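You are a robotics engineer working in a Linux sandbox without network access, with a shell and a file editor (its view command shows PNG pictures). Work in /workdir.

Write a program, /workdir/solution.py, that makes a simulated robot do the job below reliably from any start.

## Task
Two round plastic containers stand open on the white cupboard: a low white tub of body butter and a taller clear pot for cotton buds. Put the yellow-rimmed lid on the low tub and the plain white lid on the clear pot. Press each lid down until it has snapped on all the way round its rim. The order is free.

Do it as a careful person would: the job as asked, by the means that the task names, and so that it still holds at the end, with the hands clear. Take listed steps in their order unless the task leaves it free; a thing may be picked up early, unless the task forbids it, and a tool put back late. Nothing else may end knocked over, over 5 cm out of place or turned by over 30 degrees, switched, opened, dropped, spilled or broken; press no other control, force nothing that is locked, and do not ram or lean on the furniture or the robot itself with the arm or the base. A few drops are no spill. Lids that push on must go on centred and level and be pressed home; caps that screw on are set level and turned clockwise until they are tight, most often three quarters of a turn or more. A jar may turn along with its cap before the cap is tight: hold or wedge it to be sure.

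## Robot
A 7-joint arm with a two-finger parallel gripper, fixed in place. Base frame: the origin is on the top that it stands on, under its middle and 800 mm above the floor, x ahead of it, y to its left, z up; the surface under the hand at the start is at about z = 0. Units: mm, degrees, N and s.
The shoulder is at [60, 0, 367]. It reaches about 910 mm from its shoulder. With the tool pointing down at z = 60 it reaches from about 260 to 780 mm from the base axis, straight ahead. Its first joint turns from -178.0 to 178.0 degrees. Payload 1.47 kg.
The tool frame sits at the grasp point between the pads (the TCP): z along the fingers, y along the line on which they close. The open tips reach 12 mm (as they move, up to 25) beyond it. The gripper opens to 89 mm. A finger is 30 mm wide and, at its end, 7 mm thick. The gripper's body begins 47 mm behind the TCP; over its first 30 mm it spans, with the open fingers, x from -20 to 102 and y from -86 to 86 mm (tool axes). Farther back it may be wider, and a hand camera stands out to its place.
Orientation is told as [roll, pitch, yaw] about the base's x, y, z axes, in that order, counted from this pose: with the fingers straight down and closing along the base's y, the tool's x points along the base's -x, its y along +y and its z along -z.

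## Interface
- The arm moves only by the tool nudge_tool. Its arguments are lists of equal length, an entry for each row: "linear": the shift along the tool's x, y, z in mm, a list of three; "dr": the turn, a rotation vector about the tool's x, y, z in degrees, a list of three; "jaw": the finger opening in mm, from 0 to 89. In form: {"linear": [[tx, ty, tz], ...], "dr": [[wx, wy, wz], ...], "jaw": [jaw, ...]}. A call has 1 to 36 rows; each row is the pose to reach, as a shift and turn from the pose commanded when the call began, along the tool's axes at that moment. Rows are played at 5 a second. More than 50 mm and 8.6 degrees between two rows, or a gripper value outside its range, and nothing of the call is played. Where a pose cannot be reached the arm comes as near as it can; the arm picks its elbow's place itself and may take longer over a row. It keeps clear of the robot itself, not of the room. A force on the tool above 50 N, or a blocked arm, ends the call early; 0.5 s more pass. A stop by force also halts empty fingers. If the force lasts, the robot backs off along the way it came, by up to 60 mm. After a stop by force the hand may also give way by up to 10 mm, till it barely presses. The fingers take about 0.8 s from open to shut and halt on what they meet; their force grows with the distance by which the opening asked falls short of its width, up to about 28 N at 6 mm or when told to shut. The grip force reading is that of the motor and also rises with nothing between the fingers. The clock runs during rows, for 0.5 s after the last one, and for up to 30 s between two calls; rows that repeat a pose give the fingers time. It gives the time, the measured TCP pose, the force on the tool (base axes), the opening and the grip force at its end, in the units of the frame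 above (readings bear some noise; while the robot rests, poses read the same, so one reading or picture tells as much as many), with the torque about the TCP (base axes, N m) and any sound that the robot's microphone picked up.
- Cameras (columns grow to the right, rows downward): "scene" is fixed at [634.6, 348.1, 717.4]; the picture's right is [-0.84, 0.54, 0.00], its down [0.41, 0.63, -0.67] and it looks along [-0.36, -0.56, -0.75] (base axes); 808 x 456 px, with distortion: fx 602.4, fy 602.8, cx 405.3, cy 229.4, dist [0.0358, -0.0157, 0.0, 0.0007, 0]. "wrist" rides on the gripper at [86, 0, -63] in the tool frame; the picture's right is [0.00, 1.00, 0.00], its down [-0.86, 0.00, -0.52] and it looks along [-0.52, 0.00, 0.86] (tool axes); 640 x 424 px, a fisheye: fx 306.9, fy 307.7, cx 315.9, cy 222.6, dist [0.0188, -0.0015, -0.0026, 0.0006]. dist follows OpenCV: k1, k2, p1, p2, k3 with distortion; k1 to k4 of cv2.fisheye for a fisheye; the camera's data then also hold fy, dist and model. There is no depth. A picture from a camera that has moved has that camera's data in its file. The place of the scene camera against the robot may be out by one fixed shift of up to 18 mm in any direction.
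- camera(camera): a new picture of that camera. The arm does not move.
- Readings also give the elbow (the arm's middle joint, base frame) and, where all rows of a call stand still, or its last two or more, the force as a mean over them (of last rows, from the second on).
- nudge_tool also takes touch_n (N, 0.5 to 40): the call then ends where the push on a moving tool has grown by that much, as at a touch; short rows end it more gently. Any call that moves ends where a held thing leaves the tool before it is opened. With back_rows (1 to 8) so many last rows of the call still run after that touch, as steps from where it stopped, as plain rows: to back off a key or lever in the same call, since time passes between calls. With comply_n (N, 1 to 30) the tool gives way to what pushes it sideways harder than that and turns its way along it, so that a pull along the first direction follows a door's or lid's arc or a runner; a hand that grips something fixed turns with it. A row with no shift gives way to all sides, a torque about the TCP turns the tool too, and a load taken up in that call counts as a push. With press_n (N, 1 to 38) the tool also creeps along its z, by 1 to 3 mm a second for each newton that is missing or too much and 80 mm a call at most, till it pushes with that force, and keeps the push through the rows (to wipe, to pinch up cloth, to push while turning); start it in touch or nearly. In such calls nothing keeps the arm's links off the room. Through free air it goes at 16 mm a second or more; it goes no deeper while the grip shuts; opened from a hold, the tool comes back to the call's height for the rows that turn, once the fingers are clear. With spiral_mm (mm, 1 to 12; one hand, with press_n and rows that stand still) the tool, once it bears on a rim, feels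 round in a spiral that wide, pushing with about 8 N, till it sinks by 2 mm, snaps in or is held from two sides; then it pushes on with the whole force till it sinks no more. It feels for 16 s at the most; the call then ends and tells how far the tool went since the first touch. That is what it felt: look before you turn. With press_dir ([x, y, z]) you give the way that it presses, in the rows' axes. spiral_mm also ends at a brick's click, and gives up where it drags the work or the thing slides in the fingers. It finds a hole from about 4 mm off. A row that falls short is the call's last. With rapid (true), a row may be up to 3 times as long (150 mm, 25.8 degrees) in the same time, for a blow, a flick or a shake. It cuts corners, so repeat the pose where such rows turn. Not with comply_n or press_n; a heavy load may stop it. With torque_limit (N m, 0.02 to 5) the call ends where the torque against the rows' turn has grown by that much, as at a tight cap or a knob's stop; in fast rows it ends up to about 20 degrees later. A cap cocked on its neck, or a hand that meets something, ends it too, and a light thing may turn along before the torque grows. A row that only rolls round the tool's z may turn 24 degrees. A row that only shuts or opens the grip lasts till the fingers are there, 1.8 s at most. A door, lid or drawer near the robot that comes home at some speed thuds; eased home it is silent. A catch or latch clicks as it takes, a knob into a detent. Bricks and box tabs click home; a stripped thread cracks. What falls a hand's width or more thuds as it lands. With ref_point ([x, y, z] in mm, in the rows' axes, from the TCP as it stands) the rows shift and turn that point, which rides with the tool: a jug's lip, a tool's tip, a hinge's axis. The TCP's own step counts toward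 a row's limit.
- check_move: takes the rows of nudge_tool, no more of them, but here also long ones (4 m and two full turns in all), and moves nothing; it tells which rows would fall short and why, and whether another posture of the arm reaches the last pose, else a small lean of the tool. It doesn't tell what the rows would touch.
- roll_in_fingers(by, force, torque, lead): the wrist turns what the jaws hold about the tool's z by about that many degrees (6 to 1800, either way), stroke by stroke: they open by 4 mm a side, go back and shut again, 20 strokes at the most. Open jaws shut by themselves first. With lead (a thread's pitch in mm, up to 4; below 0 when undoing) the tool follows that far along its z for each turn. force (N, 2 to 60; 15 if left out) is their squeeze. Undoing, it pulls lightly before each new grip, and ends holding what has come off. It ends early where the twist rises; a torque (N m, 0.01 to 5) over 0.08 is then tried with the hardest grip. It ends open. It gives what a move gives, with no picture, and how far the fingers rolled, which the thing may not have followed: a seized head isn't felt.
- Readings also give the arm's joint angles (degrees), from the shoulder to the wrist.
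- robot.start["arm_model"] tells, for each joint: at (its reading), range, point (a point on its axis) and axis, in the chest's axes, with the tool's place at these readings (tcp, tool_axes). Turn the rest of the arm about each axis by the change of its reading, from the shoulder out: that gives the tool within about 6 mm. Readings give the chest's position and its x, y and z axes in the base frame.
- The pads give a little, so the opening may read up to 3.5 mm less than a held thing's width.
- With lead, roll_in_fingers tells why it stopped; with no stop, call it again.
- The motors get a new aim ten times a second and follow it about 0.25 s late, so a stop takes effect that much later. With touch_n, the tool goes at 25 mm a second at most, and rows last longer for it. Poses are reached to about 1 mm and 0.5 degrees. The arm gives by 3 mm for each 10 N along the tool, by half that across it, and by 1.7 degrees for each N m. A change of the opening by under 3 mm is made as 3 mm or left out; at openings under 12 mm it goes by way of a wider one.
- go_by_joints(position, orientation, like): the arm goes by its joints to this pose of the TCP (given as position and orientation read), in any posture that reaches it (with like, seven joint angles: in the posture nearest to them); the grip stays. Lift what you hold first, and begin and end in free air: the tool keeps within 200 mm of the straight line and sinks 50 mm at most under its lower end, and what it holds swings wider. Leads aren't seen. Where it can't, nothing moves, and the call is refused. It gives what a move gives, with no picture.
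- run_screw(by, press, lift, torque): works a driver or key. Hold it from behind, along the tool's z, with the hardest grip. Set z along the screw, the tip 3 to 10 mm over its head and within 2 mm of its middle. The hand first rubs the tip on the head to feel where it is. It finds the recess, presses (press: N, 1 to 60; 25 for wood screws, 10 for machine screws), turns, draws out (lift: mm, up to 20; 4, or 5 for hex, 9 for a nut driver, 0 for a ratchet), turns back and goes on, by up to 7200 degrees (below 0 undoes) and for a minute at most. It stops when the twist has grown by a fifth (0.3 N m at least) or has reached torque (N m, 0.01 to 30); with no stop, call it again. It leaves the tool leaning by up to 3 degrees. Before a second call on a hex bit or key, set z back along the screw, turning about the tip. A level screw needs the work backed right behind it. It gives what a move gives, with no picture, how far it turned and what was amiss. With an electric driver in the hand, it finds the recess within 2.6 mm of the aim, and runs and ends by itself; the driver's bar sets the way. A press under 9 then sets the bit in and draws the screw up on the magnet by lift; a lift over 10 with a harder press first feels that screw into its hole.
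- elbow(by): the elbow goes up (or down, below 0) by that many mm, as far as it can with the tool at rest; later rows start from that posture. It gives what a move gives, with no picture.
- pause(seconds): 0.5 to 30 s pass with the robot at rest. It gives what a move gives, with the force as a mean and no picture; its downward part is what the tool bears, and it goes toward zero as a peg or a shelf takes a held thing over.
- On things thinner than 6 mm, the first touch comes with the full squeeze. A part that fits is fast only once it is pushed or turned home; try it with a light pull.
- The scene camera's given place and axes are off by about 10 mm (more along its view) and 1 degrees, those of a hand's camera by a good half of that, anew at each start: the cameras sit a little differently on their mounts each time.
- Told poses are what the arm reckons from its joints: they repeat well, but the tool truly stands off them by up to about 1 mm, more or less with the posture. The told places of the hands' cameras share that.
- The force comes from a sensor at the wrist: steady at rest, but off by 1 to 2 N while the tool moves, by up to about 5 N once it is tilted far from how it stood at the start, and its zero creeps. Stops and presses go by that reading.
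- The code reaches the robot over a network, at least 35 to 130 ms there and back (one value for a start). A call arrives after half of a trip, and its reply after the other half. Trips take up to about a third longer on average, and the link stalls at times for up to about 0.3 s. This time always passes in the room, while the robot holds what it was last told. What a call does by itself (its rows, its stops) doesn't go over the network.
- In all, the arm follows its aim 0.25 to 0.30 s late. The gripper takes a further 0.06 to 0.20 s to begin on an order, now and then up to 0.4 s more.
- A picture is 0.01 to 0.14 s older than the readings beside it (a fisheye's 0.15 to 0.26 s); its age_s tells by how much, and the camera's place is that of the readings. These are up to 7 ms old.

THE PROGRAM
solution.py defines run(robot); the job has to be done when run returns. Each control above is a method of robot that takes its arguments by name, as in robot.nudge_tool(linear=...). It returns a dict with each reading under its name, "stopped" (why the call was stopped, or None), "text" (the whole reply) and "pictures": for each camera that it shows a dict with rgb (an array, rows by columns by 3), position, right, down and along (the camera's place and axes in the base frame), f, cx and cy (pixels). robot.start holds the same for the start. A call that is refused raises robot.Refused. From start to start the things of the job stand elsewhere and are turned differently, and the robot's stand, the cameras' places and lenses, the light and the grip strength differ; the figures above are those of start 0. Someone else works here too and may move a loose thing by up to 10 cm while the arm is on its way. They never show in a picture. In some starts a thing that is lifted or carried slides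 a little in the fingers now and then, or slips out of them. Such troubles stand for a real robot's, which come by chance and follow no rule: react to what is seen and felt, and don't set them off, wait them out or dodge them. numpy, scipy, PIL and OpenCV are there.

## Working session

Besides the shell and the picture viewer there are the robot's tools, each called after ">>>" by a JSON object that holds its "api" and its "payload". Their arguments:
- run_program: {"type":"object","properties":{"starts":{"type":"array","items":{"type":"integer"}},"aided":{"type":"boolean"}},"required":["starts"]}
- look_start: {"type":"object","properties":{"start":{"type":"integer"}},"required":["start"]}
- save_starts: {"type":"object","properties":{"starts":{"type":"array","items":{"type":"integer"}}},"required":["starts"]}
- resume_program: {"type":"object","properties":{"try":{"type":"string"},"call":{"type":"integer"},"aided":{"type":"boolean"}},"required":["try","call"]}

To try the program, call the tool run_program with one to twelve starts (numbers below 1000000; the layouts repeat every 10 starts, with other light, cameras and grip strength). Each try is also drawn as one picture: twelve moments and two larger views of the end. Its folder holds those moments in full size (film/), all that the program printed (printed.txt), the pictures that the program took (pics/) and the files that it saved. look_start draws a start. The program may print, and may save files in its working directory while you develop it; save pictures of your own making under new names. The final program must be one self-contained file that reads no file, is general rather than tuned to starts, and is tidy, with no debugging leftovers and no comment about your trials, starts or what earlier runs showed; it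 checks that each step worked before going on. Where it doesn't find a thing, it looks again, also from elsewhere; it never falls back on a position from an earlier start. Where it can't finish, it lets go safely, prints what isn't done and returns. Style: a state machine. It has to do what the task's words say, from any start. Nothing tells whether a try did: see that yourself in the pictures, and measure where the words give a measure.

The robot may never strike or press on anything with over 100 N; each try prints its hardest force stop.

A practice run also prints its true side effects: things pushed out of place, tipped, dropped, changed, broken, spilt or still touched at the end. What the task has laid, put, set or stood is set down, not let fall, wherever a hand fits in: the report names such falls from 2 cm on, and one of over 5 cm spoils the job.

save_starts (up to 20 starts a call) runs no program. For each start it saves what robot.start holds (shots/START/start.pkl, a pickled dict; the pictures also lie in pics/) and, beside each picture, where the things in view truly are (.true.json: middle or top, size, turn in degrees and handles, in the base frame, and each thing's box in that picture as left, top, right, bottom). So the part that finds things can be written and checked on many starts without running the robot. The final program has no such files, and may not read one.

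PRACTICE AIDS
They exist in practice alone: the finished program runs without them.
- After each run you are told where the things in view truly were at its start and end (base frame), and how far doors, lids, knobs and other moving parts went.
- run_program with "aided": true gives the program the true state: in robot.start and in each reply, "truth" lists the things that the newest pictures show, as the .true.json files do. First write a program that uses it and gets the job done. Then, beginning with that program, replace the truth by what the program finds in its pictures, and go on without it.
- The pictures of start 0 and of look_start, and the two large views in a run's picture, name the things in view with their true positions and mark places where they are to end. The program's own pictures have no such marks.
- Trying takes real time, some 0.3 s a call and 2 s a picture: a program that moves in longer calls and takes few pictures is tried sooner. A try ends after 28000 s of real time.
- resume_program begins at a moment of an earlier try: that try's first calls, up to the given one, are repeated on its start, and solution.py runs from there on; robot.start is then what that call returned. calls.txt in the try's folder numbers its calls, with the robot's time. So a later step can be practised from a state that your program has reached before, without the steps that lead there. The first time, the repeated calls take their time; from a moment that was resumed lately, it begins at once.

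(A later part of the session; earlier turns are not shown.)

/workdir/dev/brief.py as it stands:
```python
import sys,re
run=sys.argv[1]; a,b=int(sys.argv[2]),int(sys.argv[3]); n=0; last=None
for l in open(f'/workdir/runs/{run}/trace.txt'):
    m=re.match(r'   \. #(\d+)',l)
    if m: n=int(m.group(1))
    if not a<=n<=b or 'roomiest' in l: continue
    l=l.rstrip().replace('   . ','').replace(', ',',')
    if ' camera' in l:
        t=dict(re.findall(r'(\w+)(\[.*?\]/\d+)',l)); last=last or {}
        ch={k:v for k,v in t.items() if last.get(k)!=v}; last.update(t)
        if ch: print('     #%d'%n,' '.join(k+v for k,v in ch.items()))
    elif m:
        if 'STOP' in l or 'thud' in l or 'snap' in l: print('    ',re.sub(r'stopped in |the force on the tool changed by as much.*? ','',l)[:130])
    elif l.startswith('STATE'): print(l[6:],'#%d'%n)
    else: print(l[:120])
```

```bash
cd /workdir; python dev/brief.py 025_start1006 20 330 | grep -v "low tub\|clear pot" | cut -c1-140 | head -90
```

```text
     #20 jar[619,102,25]/0 pot[644,2,46]/0 lid[450,-100,5]/0 cap[450,50,6]/0
   locate yellow-rimmed lid [ 450.7 -100.5    0. ] sup 0.99
   locate yellow-rimmed lid [ 451.1 -101.     0. ] sup 0.79
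   calibrate [-4.72,0.04,2.67,-0.12,-0.41,0.31]
   locate yellow-rimmed lid [ 450.6 -100.2    0. ] sup 0.91
INJECT flip
aim #25
put_down #25
     #30 feel_down t60 [516.0,-66.7,20.2] [0.0,0.0,-89.1] F [-0.4,-0.1,0.3] w 71.9 STOP row 33:   tw-24 rail96
turn_over #31
     #33 lid[516,-66,5]/0
   search_strayed yellow-rimmed lid [517.1 -66.1   0. ] tilt 0 upturned False sup 0.98
     #43 feel_down t103 [525.3,-74.7,41.6] [0.2,-40.0,-110.1] F [0.6,0.4,1.4] w 71.9 STOP row 33:   tw-42 rail212
survey #45
     #49 lid[532,-53,5]/180
   search_strayed yellow-rimmed lid [532.4 -52.8  -0.2] tilt 2 upturned True sup 0.92
   search white lid [450.8  50.2   0. ] sup 0.86
pick #61
   locate yellow-rimmed lid [532.8 -53.   -0.2] sup 0.98
   locate yellow-rimmed lid [532.7 -52.1  -0.2] sup 0.63
aim #70
put_down #70
     #75 feel_down t170 [516.5,-66.5,19.7] [0.1,-0.1,-89.0] F [0.1,-0.2,0.8] w 71.9 STOP row 33:   tw-24 rail96
turn_over #76
     #78 lid[524,-68,5]/180
   search_strayed yellow-rimmed lid [524.3 -67.1   0.5] tilt 1 upturned True sup 0.98
     #88 feel_down t213 [532.4,-75.6,41.7] [0.1,-40.0,-110.1] F [0.3,0.5,1.3] w 71.9 STOP row 32:   tw-32 rail166
survey #90
     #94 pot[648,4,46]/0 lid[537,-64,5]/0
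   search_strayed yellow-rimmed lid [537.2 -64.1   0. ] tilt 0 upturned False sup 0.96
   search white lid [450.9  50.2   0. ] sup 0.87
pick #106
   locate yellow-rimmed lid [537.5 -63.9   0. ] sup 0.99
   locate yellow-rimmed lid [537.6 -64.1   0. ] sup 0.91
aim #115
     #119 lid[620,102,130]/0
   see_held_lid True grip [-0.4  0.9 20.   0.1 -0.4] at [621.  101.2 124.9] tilt 0.6 sup 0.87
     #121 lid[619,102,82]/0
   see_held_lid True grip [-0.5  0.8 19.7  0.1 -0.4] at [619.7 101.8  76.9] tilt 0.2 sup 0.87
seat #121
     #124 feel_down t279 [618.8,98.7,64.5] [0.2,0.3,-88.9] F [0.2,0.2,0.5] w 70.7 STOP row 6: a  tw2 rail82
     #125 jar[619,99,25]/0 lid[619,99,50]/0
   see_held_lid True grip [-0.2  1.  19.9  0.1 -0.3] at [619.9  98.6  44.6] tilt 0.1 sup 0.86
release #125
inspect #126
     #130 lid[619,99,49]/0
   search yellow-rimmed lid [619.7  99.1  44.8] sup 0.98
press #132
     #135 push_down t294 [619.7,98.7,77.0] [1.0,0.1,-89.0] F [-2.3,-0.7,16.8] w 0.0  snap tw1 rail85
inspect #150
     #154 lid[619,99,48]/0
   search yellow-rimmed lid [619.7  99.1  44.8] sup 0.99
survey #157
   search yellow-rimmed lid [618.9  98.5  44.8] sup 0.91
   search white lid [450.8  50.2   0. ] sup 0.86
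pick #173
   locate white lid [451.2  50.4   0. ] sup 0.83
   locate white lid [450.7  49.8   0. ] sup 0.78
INJECT flip
aim #182
put_down #182
     #187 feel_down t386 [451.3,-0.6,19.7] [0.0,-0.1,-88.9] F [0.4,0.0,1.0] w 73.5 STOP row 33:   tw-9 rail86
turn_over #188
     #190 cap[451,-1,6]/0
   search_strayed white lid [451.6  -0.8   0. ] tilt 0 upturned False sup 0.86
     #200 feel_down t428 [451.9,-7.1,42.5] [0.1,-39.8,-90.1] F [0.8,-0.3,2.0] w 74.1 STOP row 33:   tw-13 rail137
survey #202
     #206 cap[452,13,6]/180
   search yellow-rimmed lid [619.   98.5  44.8] sup 0.90
   search_strayed white lid [452.4  11.9  -3. ] tilt 2 upturned False sup 0.75
pick #218
   locate white lid [451.9  12.7  -3. ] sup 0.61
   locate white lid [452.1  11.2  -3. ] sup 0.36
survey #224
   search yellow-rimmed lid [619.   98.6  44.8] sup 0.90
   search_strayed white lid [452.4  12.1  -2.7] tilt 3 upturned False sup 0.74
pick #240
   locate white lid [453.5  12.6  -2.7] sup 0.58
   locate white lid [453.2  11.3  -2.7] sup 0.48
aim #249
     #253 cap[649,6,133]/177
   see_held_lid True grip [ 2.9  1.2 15.9  1.1  2.1] at [650.4   6.3 128.9] tilt 1.5 sup 0.79
     #255 cap[647,2,125]/177
   see_held_lid True grip [ 4.2  1.4 15.5  1.6  2.5] at [648.3   4.  121.7] tilt 0.4 sup 0.82
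seat #255
     #257 seat      t529 [646.2,30.9,111.4] [1.8,-14.7,-89.2] F [0.8,0.4,2.7] w 74.1 STOP row 13:   tw-23 rail135
     #258 pot[647,3,46]/0 cap[647,30,99]/165
   see_held_lid True grip [ 2.5  0.9 17.   0.2  0.8] at [647.6  29.   94.3] tilt 14.0 sup 0.92
aim #259
     #263 cap[647,4,133]/179
```

```bash
cd /workdir && wc -l dev/main.py && sed -n 1,420p dev/main.py
```

```text
1065 dev/main.py
"""Puts the yellow-rimmed lid on the low tub and the white lid on the clear pot, and snaps both on.

The hand camera finds the four things by laying their round outlines on the edges in its pictures.
Each lid is gripped across its rim, hooked over one side of its container's rim and swung level,
which centres it. It is then let go and pressed with the shut fingers, in the middle and round the
rim, until it is heard to snap. Units are mm, degrees and N; places are in the base frame.
"""
import copy
import itertools
import math
from dataclasses import dataclass, field, replace

import cv2
import numpy as np
from scipy.optimize import least_squares
from scipy.signal import fftconvolve
from scipy.spatial.transform import Rotation

UP = np.array([0.0, 0.0, 1.0])
FLAT = np.array([1.0, 1.0, 0.0])
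TOOL_DOWN = np.diag([-1.0, 1.0, -1.0])
SHOULDER = np.array([60.0, 0.0, 367.0])

OPEN, HOLD, SHUT = 89.0, 60.0, 0.0      # finger openings
FINGER_HALF_WIDTH = 15.0
TRAVEL_Z = 145.0                        # carries a lid over the pot
SURVEY_Z = 290.0
WORK_SPAN = 360.0                       # things are looked for this far from where the yellow lid first lay
HOOK_TILT = 12.0
AWRY = 4.0                              # a lid that tilts more is laid flat and taken anew
BACK_LEAN, FORE_LEAN = 55.0, 40.0       # of the hand as it takes an upturned lid, and as it stands it on edge
WALL_GAP = 15.0                         # between the cupboard and the wall
FOREARM_ROOM = 170.0                    # keeps the forearm's bulge well off the towel rail on the wall
GIVE_SLANT = 0.35                       # under load the arm gives outwards by this share of its give upwards
PRESS_N = (20.0, 33.0)                  # the second is used only while the lid has not snapped
GUARD_N = 5.0                           # an unforeseen touch of this force ends a descent

# Places to look from: along the wall, out from the wall, and the hand's turn.
SURVEY_VIEWS = ((-90, 340, 25), (100, 340, -35), (100, 230, 25), (-90, 230, -35))
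FURTHER_VIEWS = ((0, 280, 0), (190, 260, -20), (170, 380, 10))

# How often a step may be begun for one lid.
PATIENCE = {'survey': 16, 'pick': 12, 'aim': 20, 'seat': 10, 'inspect': 8, 'press': 3, 'turn_over': 4, 'recover': 8}


class Hindered(Exception):
    """A step did not go as planned."""


# ---------------------------------------------------------------- geometry

def heading(degrees):
    """The level unit vector at this angle from the base's x."""
    a = np.radians(degrees)
    return np.stack([np.cos(a), np.sin(a), np.zeros_like(a)], -1)


def wrap(degrees):
    return (degrees + 180.0) % 360.0 - 180.0


def azimuth(point):
    """The angle at which the shoulder sees a point."""
    return math.degrees(math.atan2(*(point - SHOULDER)[1::-1]))


def turned(rotvec):
    return Rotation.from_rotvec(rotvec, degrees=True).as_matrix()


def turn_between(axes, other):
    return Rotation.from_matrix(axes.T @ other).as_rotvec(degrees=True)


def tool_axes(facing, lean=0.0):
    """The tool pointing down, with its camera on the side `facing` and its wrist leant to that side."""
    return turned((facing - 180.0) * UP) @ TOOL_DOWN @ turned([0.0, -lean, 0.0])


def upright(axes):
    """The tool's axes without their lean."""
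    return tool_axes(math.degrees(math.atan2(axes[1, 0], axes[0, 0])))


def glide(start, end, step):
    """Evenly spaced poses (position, axes) that lead from one pose to another."""
    shift, turn = end[0] - start[0], turn_between(start[1], end[1])
    count = max(1, math.ceil(np.linalg.norm(shift) / step), math.ceil(np.linalg.norm(turn) / 7.0))
    return [(start[0] + shift * s, start[1] @ turned(turn * s)) for s in np.linspace(0, 1, count + 1)[1:]]


def tip_reach(opening):
    """How far the fingertips stand beyond the TCP."""
    return np.interp(opening, [30, 60, 74, 82, 89], [24.8, 21.3, 17.6, 15.3, 12.2])


def finger_corners(opening, side):
    y, z = opening / 2, tip_reach(opening)
    profile = ((y, z), (y + 8, z), (y + 16, z - 25), (y + 30, z - 55), (y, z - 45))
    return np.array([(x, side * b, c) for x in (-FINGER_HALF_WIDTH, FINGER_HALF_WIDTH) for b, c in profile])


def hand_skin():
    """Points on the open fingers, the underside of the gripper and camera, and the wrist, in the tool's axes."""
    lines = [((15, 52, 18), (15, 62, -13)), ((15, 62, -13), (20, 86, -47)), ((20, 86, -47), (38, 52, -47)),
             ((38, 52, -47), (38, 0, -47))]
    lines += [((-a[0], *a[1:]), (-b[0], *b[1:])) for a, b in lines]
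    lines += [((38, 20, -47), (102, 20, -47)), ((102, 20, -47), (102, 0, -47)), ((-60, 17, -75), (-60, 0, -75))]
    lines += [((-x, y, -100), (-x, y, -260)) for x, y in ((50, 0), (35, 35), (0, 50))]
    half = np.concatenate([np.linspace(a, b, 5) for a, b in lines])
    return np.concatenate([half, half * [1, -1, 1]])


HAND_SKIN = hand_skin()


@dataclass
class Wall:
    """The wall, told by the back edge of the cupboard that stands just before it."""
    angle: float  # of the normal that points into the room
    edge: np.ndarray

    def distance(self, points):
        return (points - self.edge) @ heading(self.angle)

    def room(self, position, axes):
        """The gap between the wall and the hand."""
        return self.distance(position + HAND_SKIN @ axes.T).min() + WALL_GAP

    def staging_point(self, position):
        """The nearest point from which the hand is free to turn and travel; higher up, the towel rail is in its way."""
        room = np.interp(position[2], [200.0, 280.0], [130.0, 200.0])
        out, up = max(0.0, room - self.distance(position)), max(0.0, TRAVEL_Z - position[2])
        return position + out * heading(self.angle) + up * UP


class Linkage:
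    """The arm's chain of joints."""
    FOREARM_BULGE = np.array([[36.0, -86.0, 8.0], [84.0, -68.0, 77.0]])  # along the forearm, the elbow's axis and across

    def __init__(self, start):
        model, chest = start['arm_model'], np.array(start['chest position'])
        self.rest, self.axes = np.array(model['at']), np.array(model['axis'])
        self.pivots = chest + model['point']
        self.tool = chest + model['tcp'], np.transpose(model['tool_axes'])

    def shape(self, joints):
        """The tool's pose, and the middle line of the forearm's bulge, at these joint angles."""
        turn, shift, pivots, axes = np.eye(3), np.zeros(3), [], []
        for pivot, axis, swing in zip(self.pivots, self.axes, turned(self.axes * (joints - self.rest)[:, None])):
            pivots.append(turn @ pivot + shift)
            axes.append(turn @ axis)
            turn, shift = turn @ swing, shift + turn @ (pivot - swing @ pivot)
        bulge = pivots[3] + self.FOREARM_BULGE @ [axes[4], axes[3], np.cross(axes[4], axes[3])]
        return turn @ self.tool[0] + shift, turn @ self.tool[1], bulge

    def solve(self, position, axes, twist):
        """The joint angles that reach a pose with the elbow up and the upper arm so twisted, or None."""
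        def miss(others):
            reached = self.shape(np.insert(others, 2, twist))
            return np.concatenate([reached[0] - position, 3.0 * turn_between(reached[1], axes)])

        facing = math.degrees(math.atan2(axes[1, 0], axes[0, 0]))
        guess = [azimuth(position) - twist / 2, 10.0, 130.0, 0.0, 45.0, wrap(azimuth(position) - facing)]
        result = least_squares(miss, guess, method='lm', max_nfev=200)
        return np.insert(result.x, 2, twist) if result.cost < 1.0 else None

    def postures(self, wall, pose, *later):
        """Joint angles for a pose; first those whose twist keeps the forearm off the wall, also in later poses."""
        choices = []
        for twist in np.arange(-45.0, 46.0, 15.0):
            # The arm undoes much of the twist by itself as it moves on.
            joints = [self.solve(*pose, twist)] + [self.solve(*other, 0.4 * twist) for other in later]
            if all(angles is not None for angles in joints):
                lack = [max(0.0, FOREARM_ROOM - wall.distance(self.shape(angles)[2]).min()) for angles in joints]
                choices.append((np.linalg.norm(lack) + 0.3 * abs(twist), joints[0].tolist()))
        return [joints for _, joints in sorted(choices)]


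# ---------------------------------------------------------------- the things

ANY, LIGHTER, DARKER, PALER = (0, 0), (1, 0), (-1, 0), (0, -1)  # how light and warmth change outwards


@dataclass(frozen=True)
class Look:
    """How a round thing shows from above. Its foot, shoulder and rings are circles: (radius, height, kind of edge)."""
    foot: tuple
    shoulder: tuple
    rings: tuple
    proof: float  # the share of this outline that must lie on edges for the thing to count as seen


@dataclass(eq=False)
class Thing:
    """A lid or a container."""
    name: str
    radius: float
    height: float
    upright_look: Look
    upturned_look: Look = None
    upturned: bool = False
    centre: np.ndarray = None  # of its lower face
    axes: np.ndarray = field(default_factory=lambda: np.eye(3))

    @property
    def look(self):
        return self.upturned_look if self.upturned else self.upright_look

    @property
    def tall(self):
        return self.height > self.radius

    @property
    def tilt(self):
        return math.degrees(math.acos(min(1.0, self.axes[2, 2])))

    def placed(self, points):
        return self.centre + points @ self.axes.T

    def outline(self, eye):
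        """The edges seen from `eye`, in the thing's own axes: points, directions and kinds."""
        eye, foot, shoulder = self.axes.T @ (eye - self.centre), self.look.foot, self.look.shoulder
        angles = np.arange(0.0, 360.0, 5.0)
        near = heading(angles) @ eye > self.radius
        arcs = [(ring, angles) for ring in self.look.rings] + [(foot, angles[near]), (shoulder, angles[~near])]
        parts = [(heading(a) * r + z * UP, heading(a + 90), kind) for (r, z, kind), a in arcs]
        if math.hypot(*eye[:2]) > self.radius and self.tall:
            spread = math.degrees(math.acos(self.radius / math.hypot(*eye[:2])))
            shares = np.linspace(0.1, 0.95, int(self.height / 3))[:, None]
            for angle in math.degrees(math.atan2(eye[1], eye[0])) + np.array([-spread, spread]):
                low, high = (heading(angle) * r + z * UP for r, z, _ in (foot, shoulder))
                parts.append((low + shares * (high - low), np.tile(UP, (len(shares), 1)), shoulder[2]))
        parts = [(points, along, np.tile(kind, (len(points), 1))) for points, along, kind in parts]
        return [np.concatenate(column) for column in zip(*parts)]

    def hull(self):
        ring = heading(np.arange(0.0, 360.0, 15.0)) * self.radius
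        return self.placed(np.concatenate([ring, ring + self.height * UP]))

    def gap(self, points):
        """The least distance from the thing to any of these points."""
        offset = points - self.centre
        return np.maximum(np.hypot(*offset.T[:2]) - self.radius, offset[:, 2] - self.height).min()


@dataclass(eq=False)
class Pair:
    lid: Thing
    box: Thing
    bore: float        # the inner radius of the lid's skirt
    depth: float       # how far the skirt reaches down over the rim when the lid lies on loosely
    hook_depth: float
    strayed: bool = False  # the lid may lie anyhow
    seated: bool = False
    snapped: bool = False
    pressed_home: bool = False
    done: bool = False

    @property
    def seat_z(self):
        return self.box.height - self.depth


def make_pairs():
    yellow = Thing('the yellow-rimmed lid', 36.0, 10.0,
                   Look((34.1, 0.6, PALER), (34.3, 7.8, PALER), ((25.5, 7.5, LIGHTER), (22.4, 7.5, DARKER)), 0.65),
                   Look((34.3, 2.2, PALER), (34.1, 9.4, PALER), ((32.3, 10.0, LIGHTER),), 0.55))
    white = Thing('the white lid', 37.0, 12.0,
                  Look((36.8, 0.0, ANY), (36.5, 11.2, ANY), ((36.9, 10.9, ANY),), 0.55),
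                  Look((36.5, 0.8, ANY), (37.3, 12.0, DARKER), ((35.4, 12.0, LIGHTER),), 0.55))
    tub = Thing('the low tub', 32.0, 49.0, Look((31.5, 4.1, LIGHTER), (31.6, 49.0, ANY), ((30.4, 49.0, LIGHTER),), 0.43))
    pot = Thing('the clear pot', 35.5, 91.0, Look((35.4, 1.4, LIGHTER), (35.4, 91.0, LIGHTER), (), 0.43))
    return [Pair(yellow, tub, bore=33.0, depth=4.2, hook_depth=3.0),
            Pair(white, pot, bore=36.3, depth=8.0, hook_depth=5.5)]


# ---------------------------------------------------------------- seeing

class Shot:
    """A picture with its camera. Colours are logarithms, so light and shade only add to them."""

    def __init__(self, picture, mount_error=None):
        self.lens = picture
        self.told_origin = np.array(picture['position'], float)
        self.told_axes = np.column_stack([picture['right'], picture['down'], picture['along']])
        self.mount_error = np.zeros(6) if mount_error is None else mount_error  # shift and turn
        rgb = cv2.GaussianBlur(picture['rgb'].astype(np.float32), (0, 0), 0.8)
        red, green, blue = cv2.split(np.log(rgb + 8.0))
        self.light = (red + green + blue) / 3
        self.warmth = red - blue
        self.yellowness = green - blue
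        self.clear = cv2.erode((rgb.max(2) > 14).astype(np.float32), np.ones((5, 5), np.uint8))

    @property
    def origin(self):
        return self.told_origin + self.told_axes @ self.mount_error[:3]

    def project(self, points):
        x, y, z = np.moveaxis((points - self.origin) @ self.told_axes @ turned(self.mount_error[3:]), -1, 0)
        k = list(self.lens.get('dist', [])) + [0.0] * 5
        if self.lens.get('model') == 'fisheye':
            r = np.maximum(np.hypot(x, y), 1e-9)
            a = np.arctan2(r, z)
            gain = a * (1 + k[0] * a**2 + k[1] * a**4 + k[2] * a**6 + k[3] * a**8) / r
            u, v = x * gain, y * gain
        else:
            x, y = x / np.maximum(z, 1.0), y / np.maximum(z, 1.0)
            r2 = np.minimum(x * x + y * y, 1.5)
            gain = 1 + k[0] * r2 + k[1] * r2**2 + k[4] * r2**3
            u = x * gain + 2 * k[2] * x * y + k[3] * (r2 + 2 * x * x)
            v = y * gain + 2 * k[3] * x * y + k[2] * (r2 + 2 * y * y)
        f = self.lens['f']
        return np.stack([self.lens['cx'] + f * u, self.lens['cy'] + self.lens.get('fy', f) * v], -1)

    def without(self, points, margin=3):
        """The same shot with the part that these points span left out."""
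        shot = copy.copy(self)
        hull = cv2.convexHull(np.round(self.project(points)).astype(np.int32))
        shot.clear = cv2.polylines(cv2.fillConvexPoly(self.clear.copy(), hull, 0.0), [hull], True, 0.0, 2 * margin)
        return shot


def sample(image, pixels):
    """The image's values at a two-dimensional array of pixels; 0 outside it."""
    return cv2.remap(image, np.clip(pixels, -9, 9999).astype(np.float32), None, cv2.INTER_LINEAR)


def plane(centre, half, step, z):
    """A square grid of points at height z."""
    run = np.arange(-half, half + step / 2, step)
    x, y = np.meshgrid(centre[0] + run, centre[1] + run, indexing='ij')
    return np.stack([x, y, np.full_like(x, z)], -1)


def spot_yellow_ring(shots):
    """Roughly where the yellow lid lies within the arm's reach, or None."""
    step = 4.0
    grid = plane((0, 0), 800, step, 10.0)
    radius = np.linalg.norm(plane((0, 0), 56, step, 0.0), axis=2)
    bands = [((radius >= inner) & (radius <= outer)).astype(np.float32) for inner, outer in ((24, 35), (0, 18), (42, 54))]
    scores = []
    for shot in shots:
        pixels = shot.project(grid)
        seen = sample(shot.clear, pixels)
        totals, shares = ([cv2.filter2D(image, -1, band / band.sum(), borderType=cv2.BORDER_CONSTANT) for band in bands]
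                          for image in (sample(shot.yellowness, pixels) * seen, seen))
        ring, inside, around = np.array(totals) / np.maximum(shares, 0.05)
        scores.append((ring - np.maximum(inside, around)) * (shares[0] > 0.6))
    score = np.max(scores, axis=0)
    return grid.reshape(-1, 3)[score.argmax()] * FLAT if score.max() > 0.2 else None


def find_wall(shots, near):
    """The wall behind the cupboard, or None: the long edge where white gives way to brown."""
    away = np.arange(-60.0, 560.0, 4.0)
    along = np.arange(-400.0, 401.0, 20.0)
    gaps = (2, 4, 8, 14)

    def edge_at(angle):
        points = near - away[:, None, None] * heading(angle) + along[:, None] * heading(angle + 90)
        length = np.zeros(len(away))
        for shot in shots:
            pixels = shot.project(points)
            warmth, seen = sample(shot.warmth, pixels), sample(shot.clear, pixels) > 0.99
            for gap in gaps:
                both = np.roll(seen, -gap, 0) & np.roll(seen, gap, 0)
                rise = np.roll(warmth, -gap, 0) - np.roll(warmth, gap, 0)
                length += (np.clip((rise - 0.28) / 0.12, 0, 1) * both).sum(1) * 20.0 / len(gaps)
        length[:max(gaps)] = length[-max(gaps):] = 0
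        return length.max() / len(shots), angle, away[length.argmax()]

    rough = max(map(edge_at, np.arange(0.0, 360.0, 3.0)))[1]
    length, angle, distance = max(map(edge_at, rough + np.arange(-3.0, 3.1, 0.5)))
    return Wall(angle, near - distance * heading(angle)) if length > 90 else None


def edges_near(shot, thing, reach):
    """For the outline's points in view: the pixel, normal, weight and offset of the nearest edge."""
    points, along, kind = thing.outline(shot.origin)
    pixels, ahead, outside = (shot.project(thing.placed(p)) for p in (points, points + 0.1 * along, points * [1.01, 1.01, 1]))
    sideways = (ahead - pixels) / np.linalg.norm(ahead - pixels, axis=1, keepdims=True)
    normal = sideways @ [[0, 1], [-1, 0]]
    normal *= np.sign((normal * (outside - pixels)).sum(1, keepdims=True))
    run = np.arange(-reach - 1.0, reach + 1.1, 0.5)
    lines = pixels[:, None] + run[:, None] * normal[:, None]
    profile = np.stack([sum(sample(image, lines + k * sideways[:, None]) for k in (-1.5, 0, 1.5)) / 3
                        for image in (shot.light, shot.warmth)], -1)
    change = profile[:, 2:] - profile[:, :-2]
    slope = np.where(kind.any(1)[:, None], np.maximum((change * kind[:, None]).sum(2), 0), np.linalg.norm(change, axis=2))
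    left, middle, right = slope[:, :-2], slope[:, 1:-1], slope[:, 2:]
    peaks = middle * (middle >= left) * (middle > right)
    best = np.argmax(np.sqrt(peaks) * np.exp(-0.5 * (run[2:-2] / reach) ** 2), axis=1)
    a, b, c, strength = (v[np.arange(len(best)), best] for v in (left, middle, right, peaks))
    offset = run[2:-2][best] + 0.25 * (a - c) / np.minimum(a - 2 * b + c, -1e-9) * (strength > 0)
    weight = strength**2 / (strength**2 + 0.02**2)
    seen = sample(shot.clear, lines[:, [0, len(run) // 2, -1]]).min(1) > 0.99
    return [v[seen] for v in (points, pixels + offset[:, None] * normal, normal, weight, offset)]


def support(shots, thing):
    """The share of the thing's outline in view that lies on an edge."""
    hits = []
    for shot in shots:
        slack = max(1.0, 170.0 / np.linalg.norm(shot.origin - thing.centre))
        *_, weight, offset = edges_near(shot, thing, 2.5 * slack)
        hits.extend(weight * (np.abs(offset) < 1.2 * slack))
    return sum(hits) / max(len(hits), 30 * len(shots))


def fit(shots, things, apply, spread, reaches):
    """Finds and applies the changes, each of about its `spread` at most, that lay outlines on edges."""
    change = np.zeros(len(spread))
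    for reach in reaches:
        apply(change)
        matches = [(shot, thing, edges_near(shot, thing, reach)) for shot in shots for thing in things]

        def misfit(trial):
            apply(trial)
            parts = [((shot.project(thing.placed(points)) - pixels) * normal).sum(1) * weight
```

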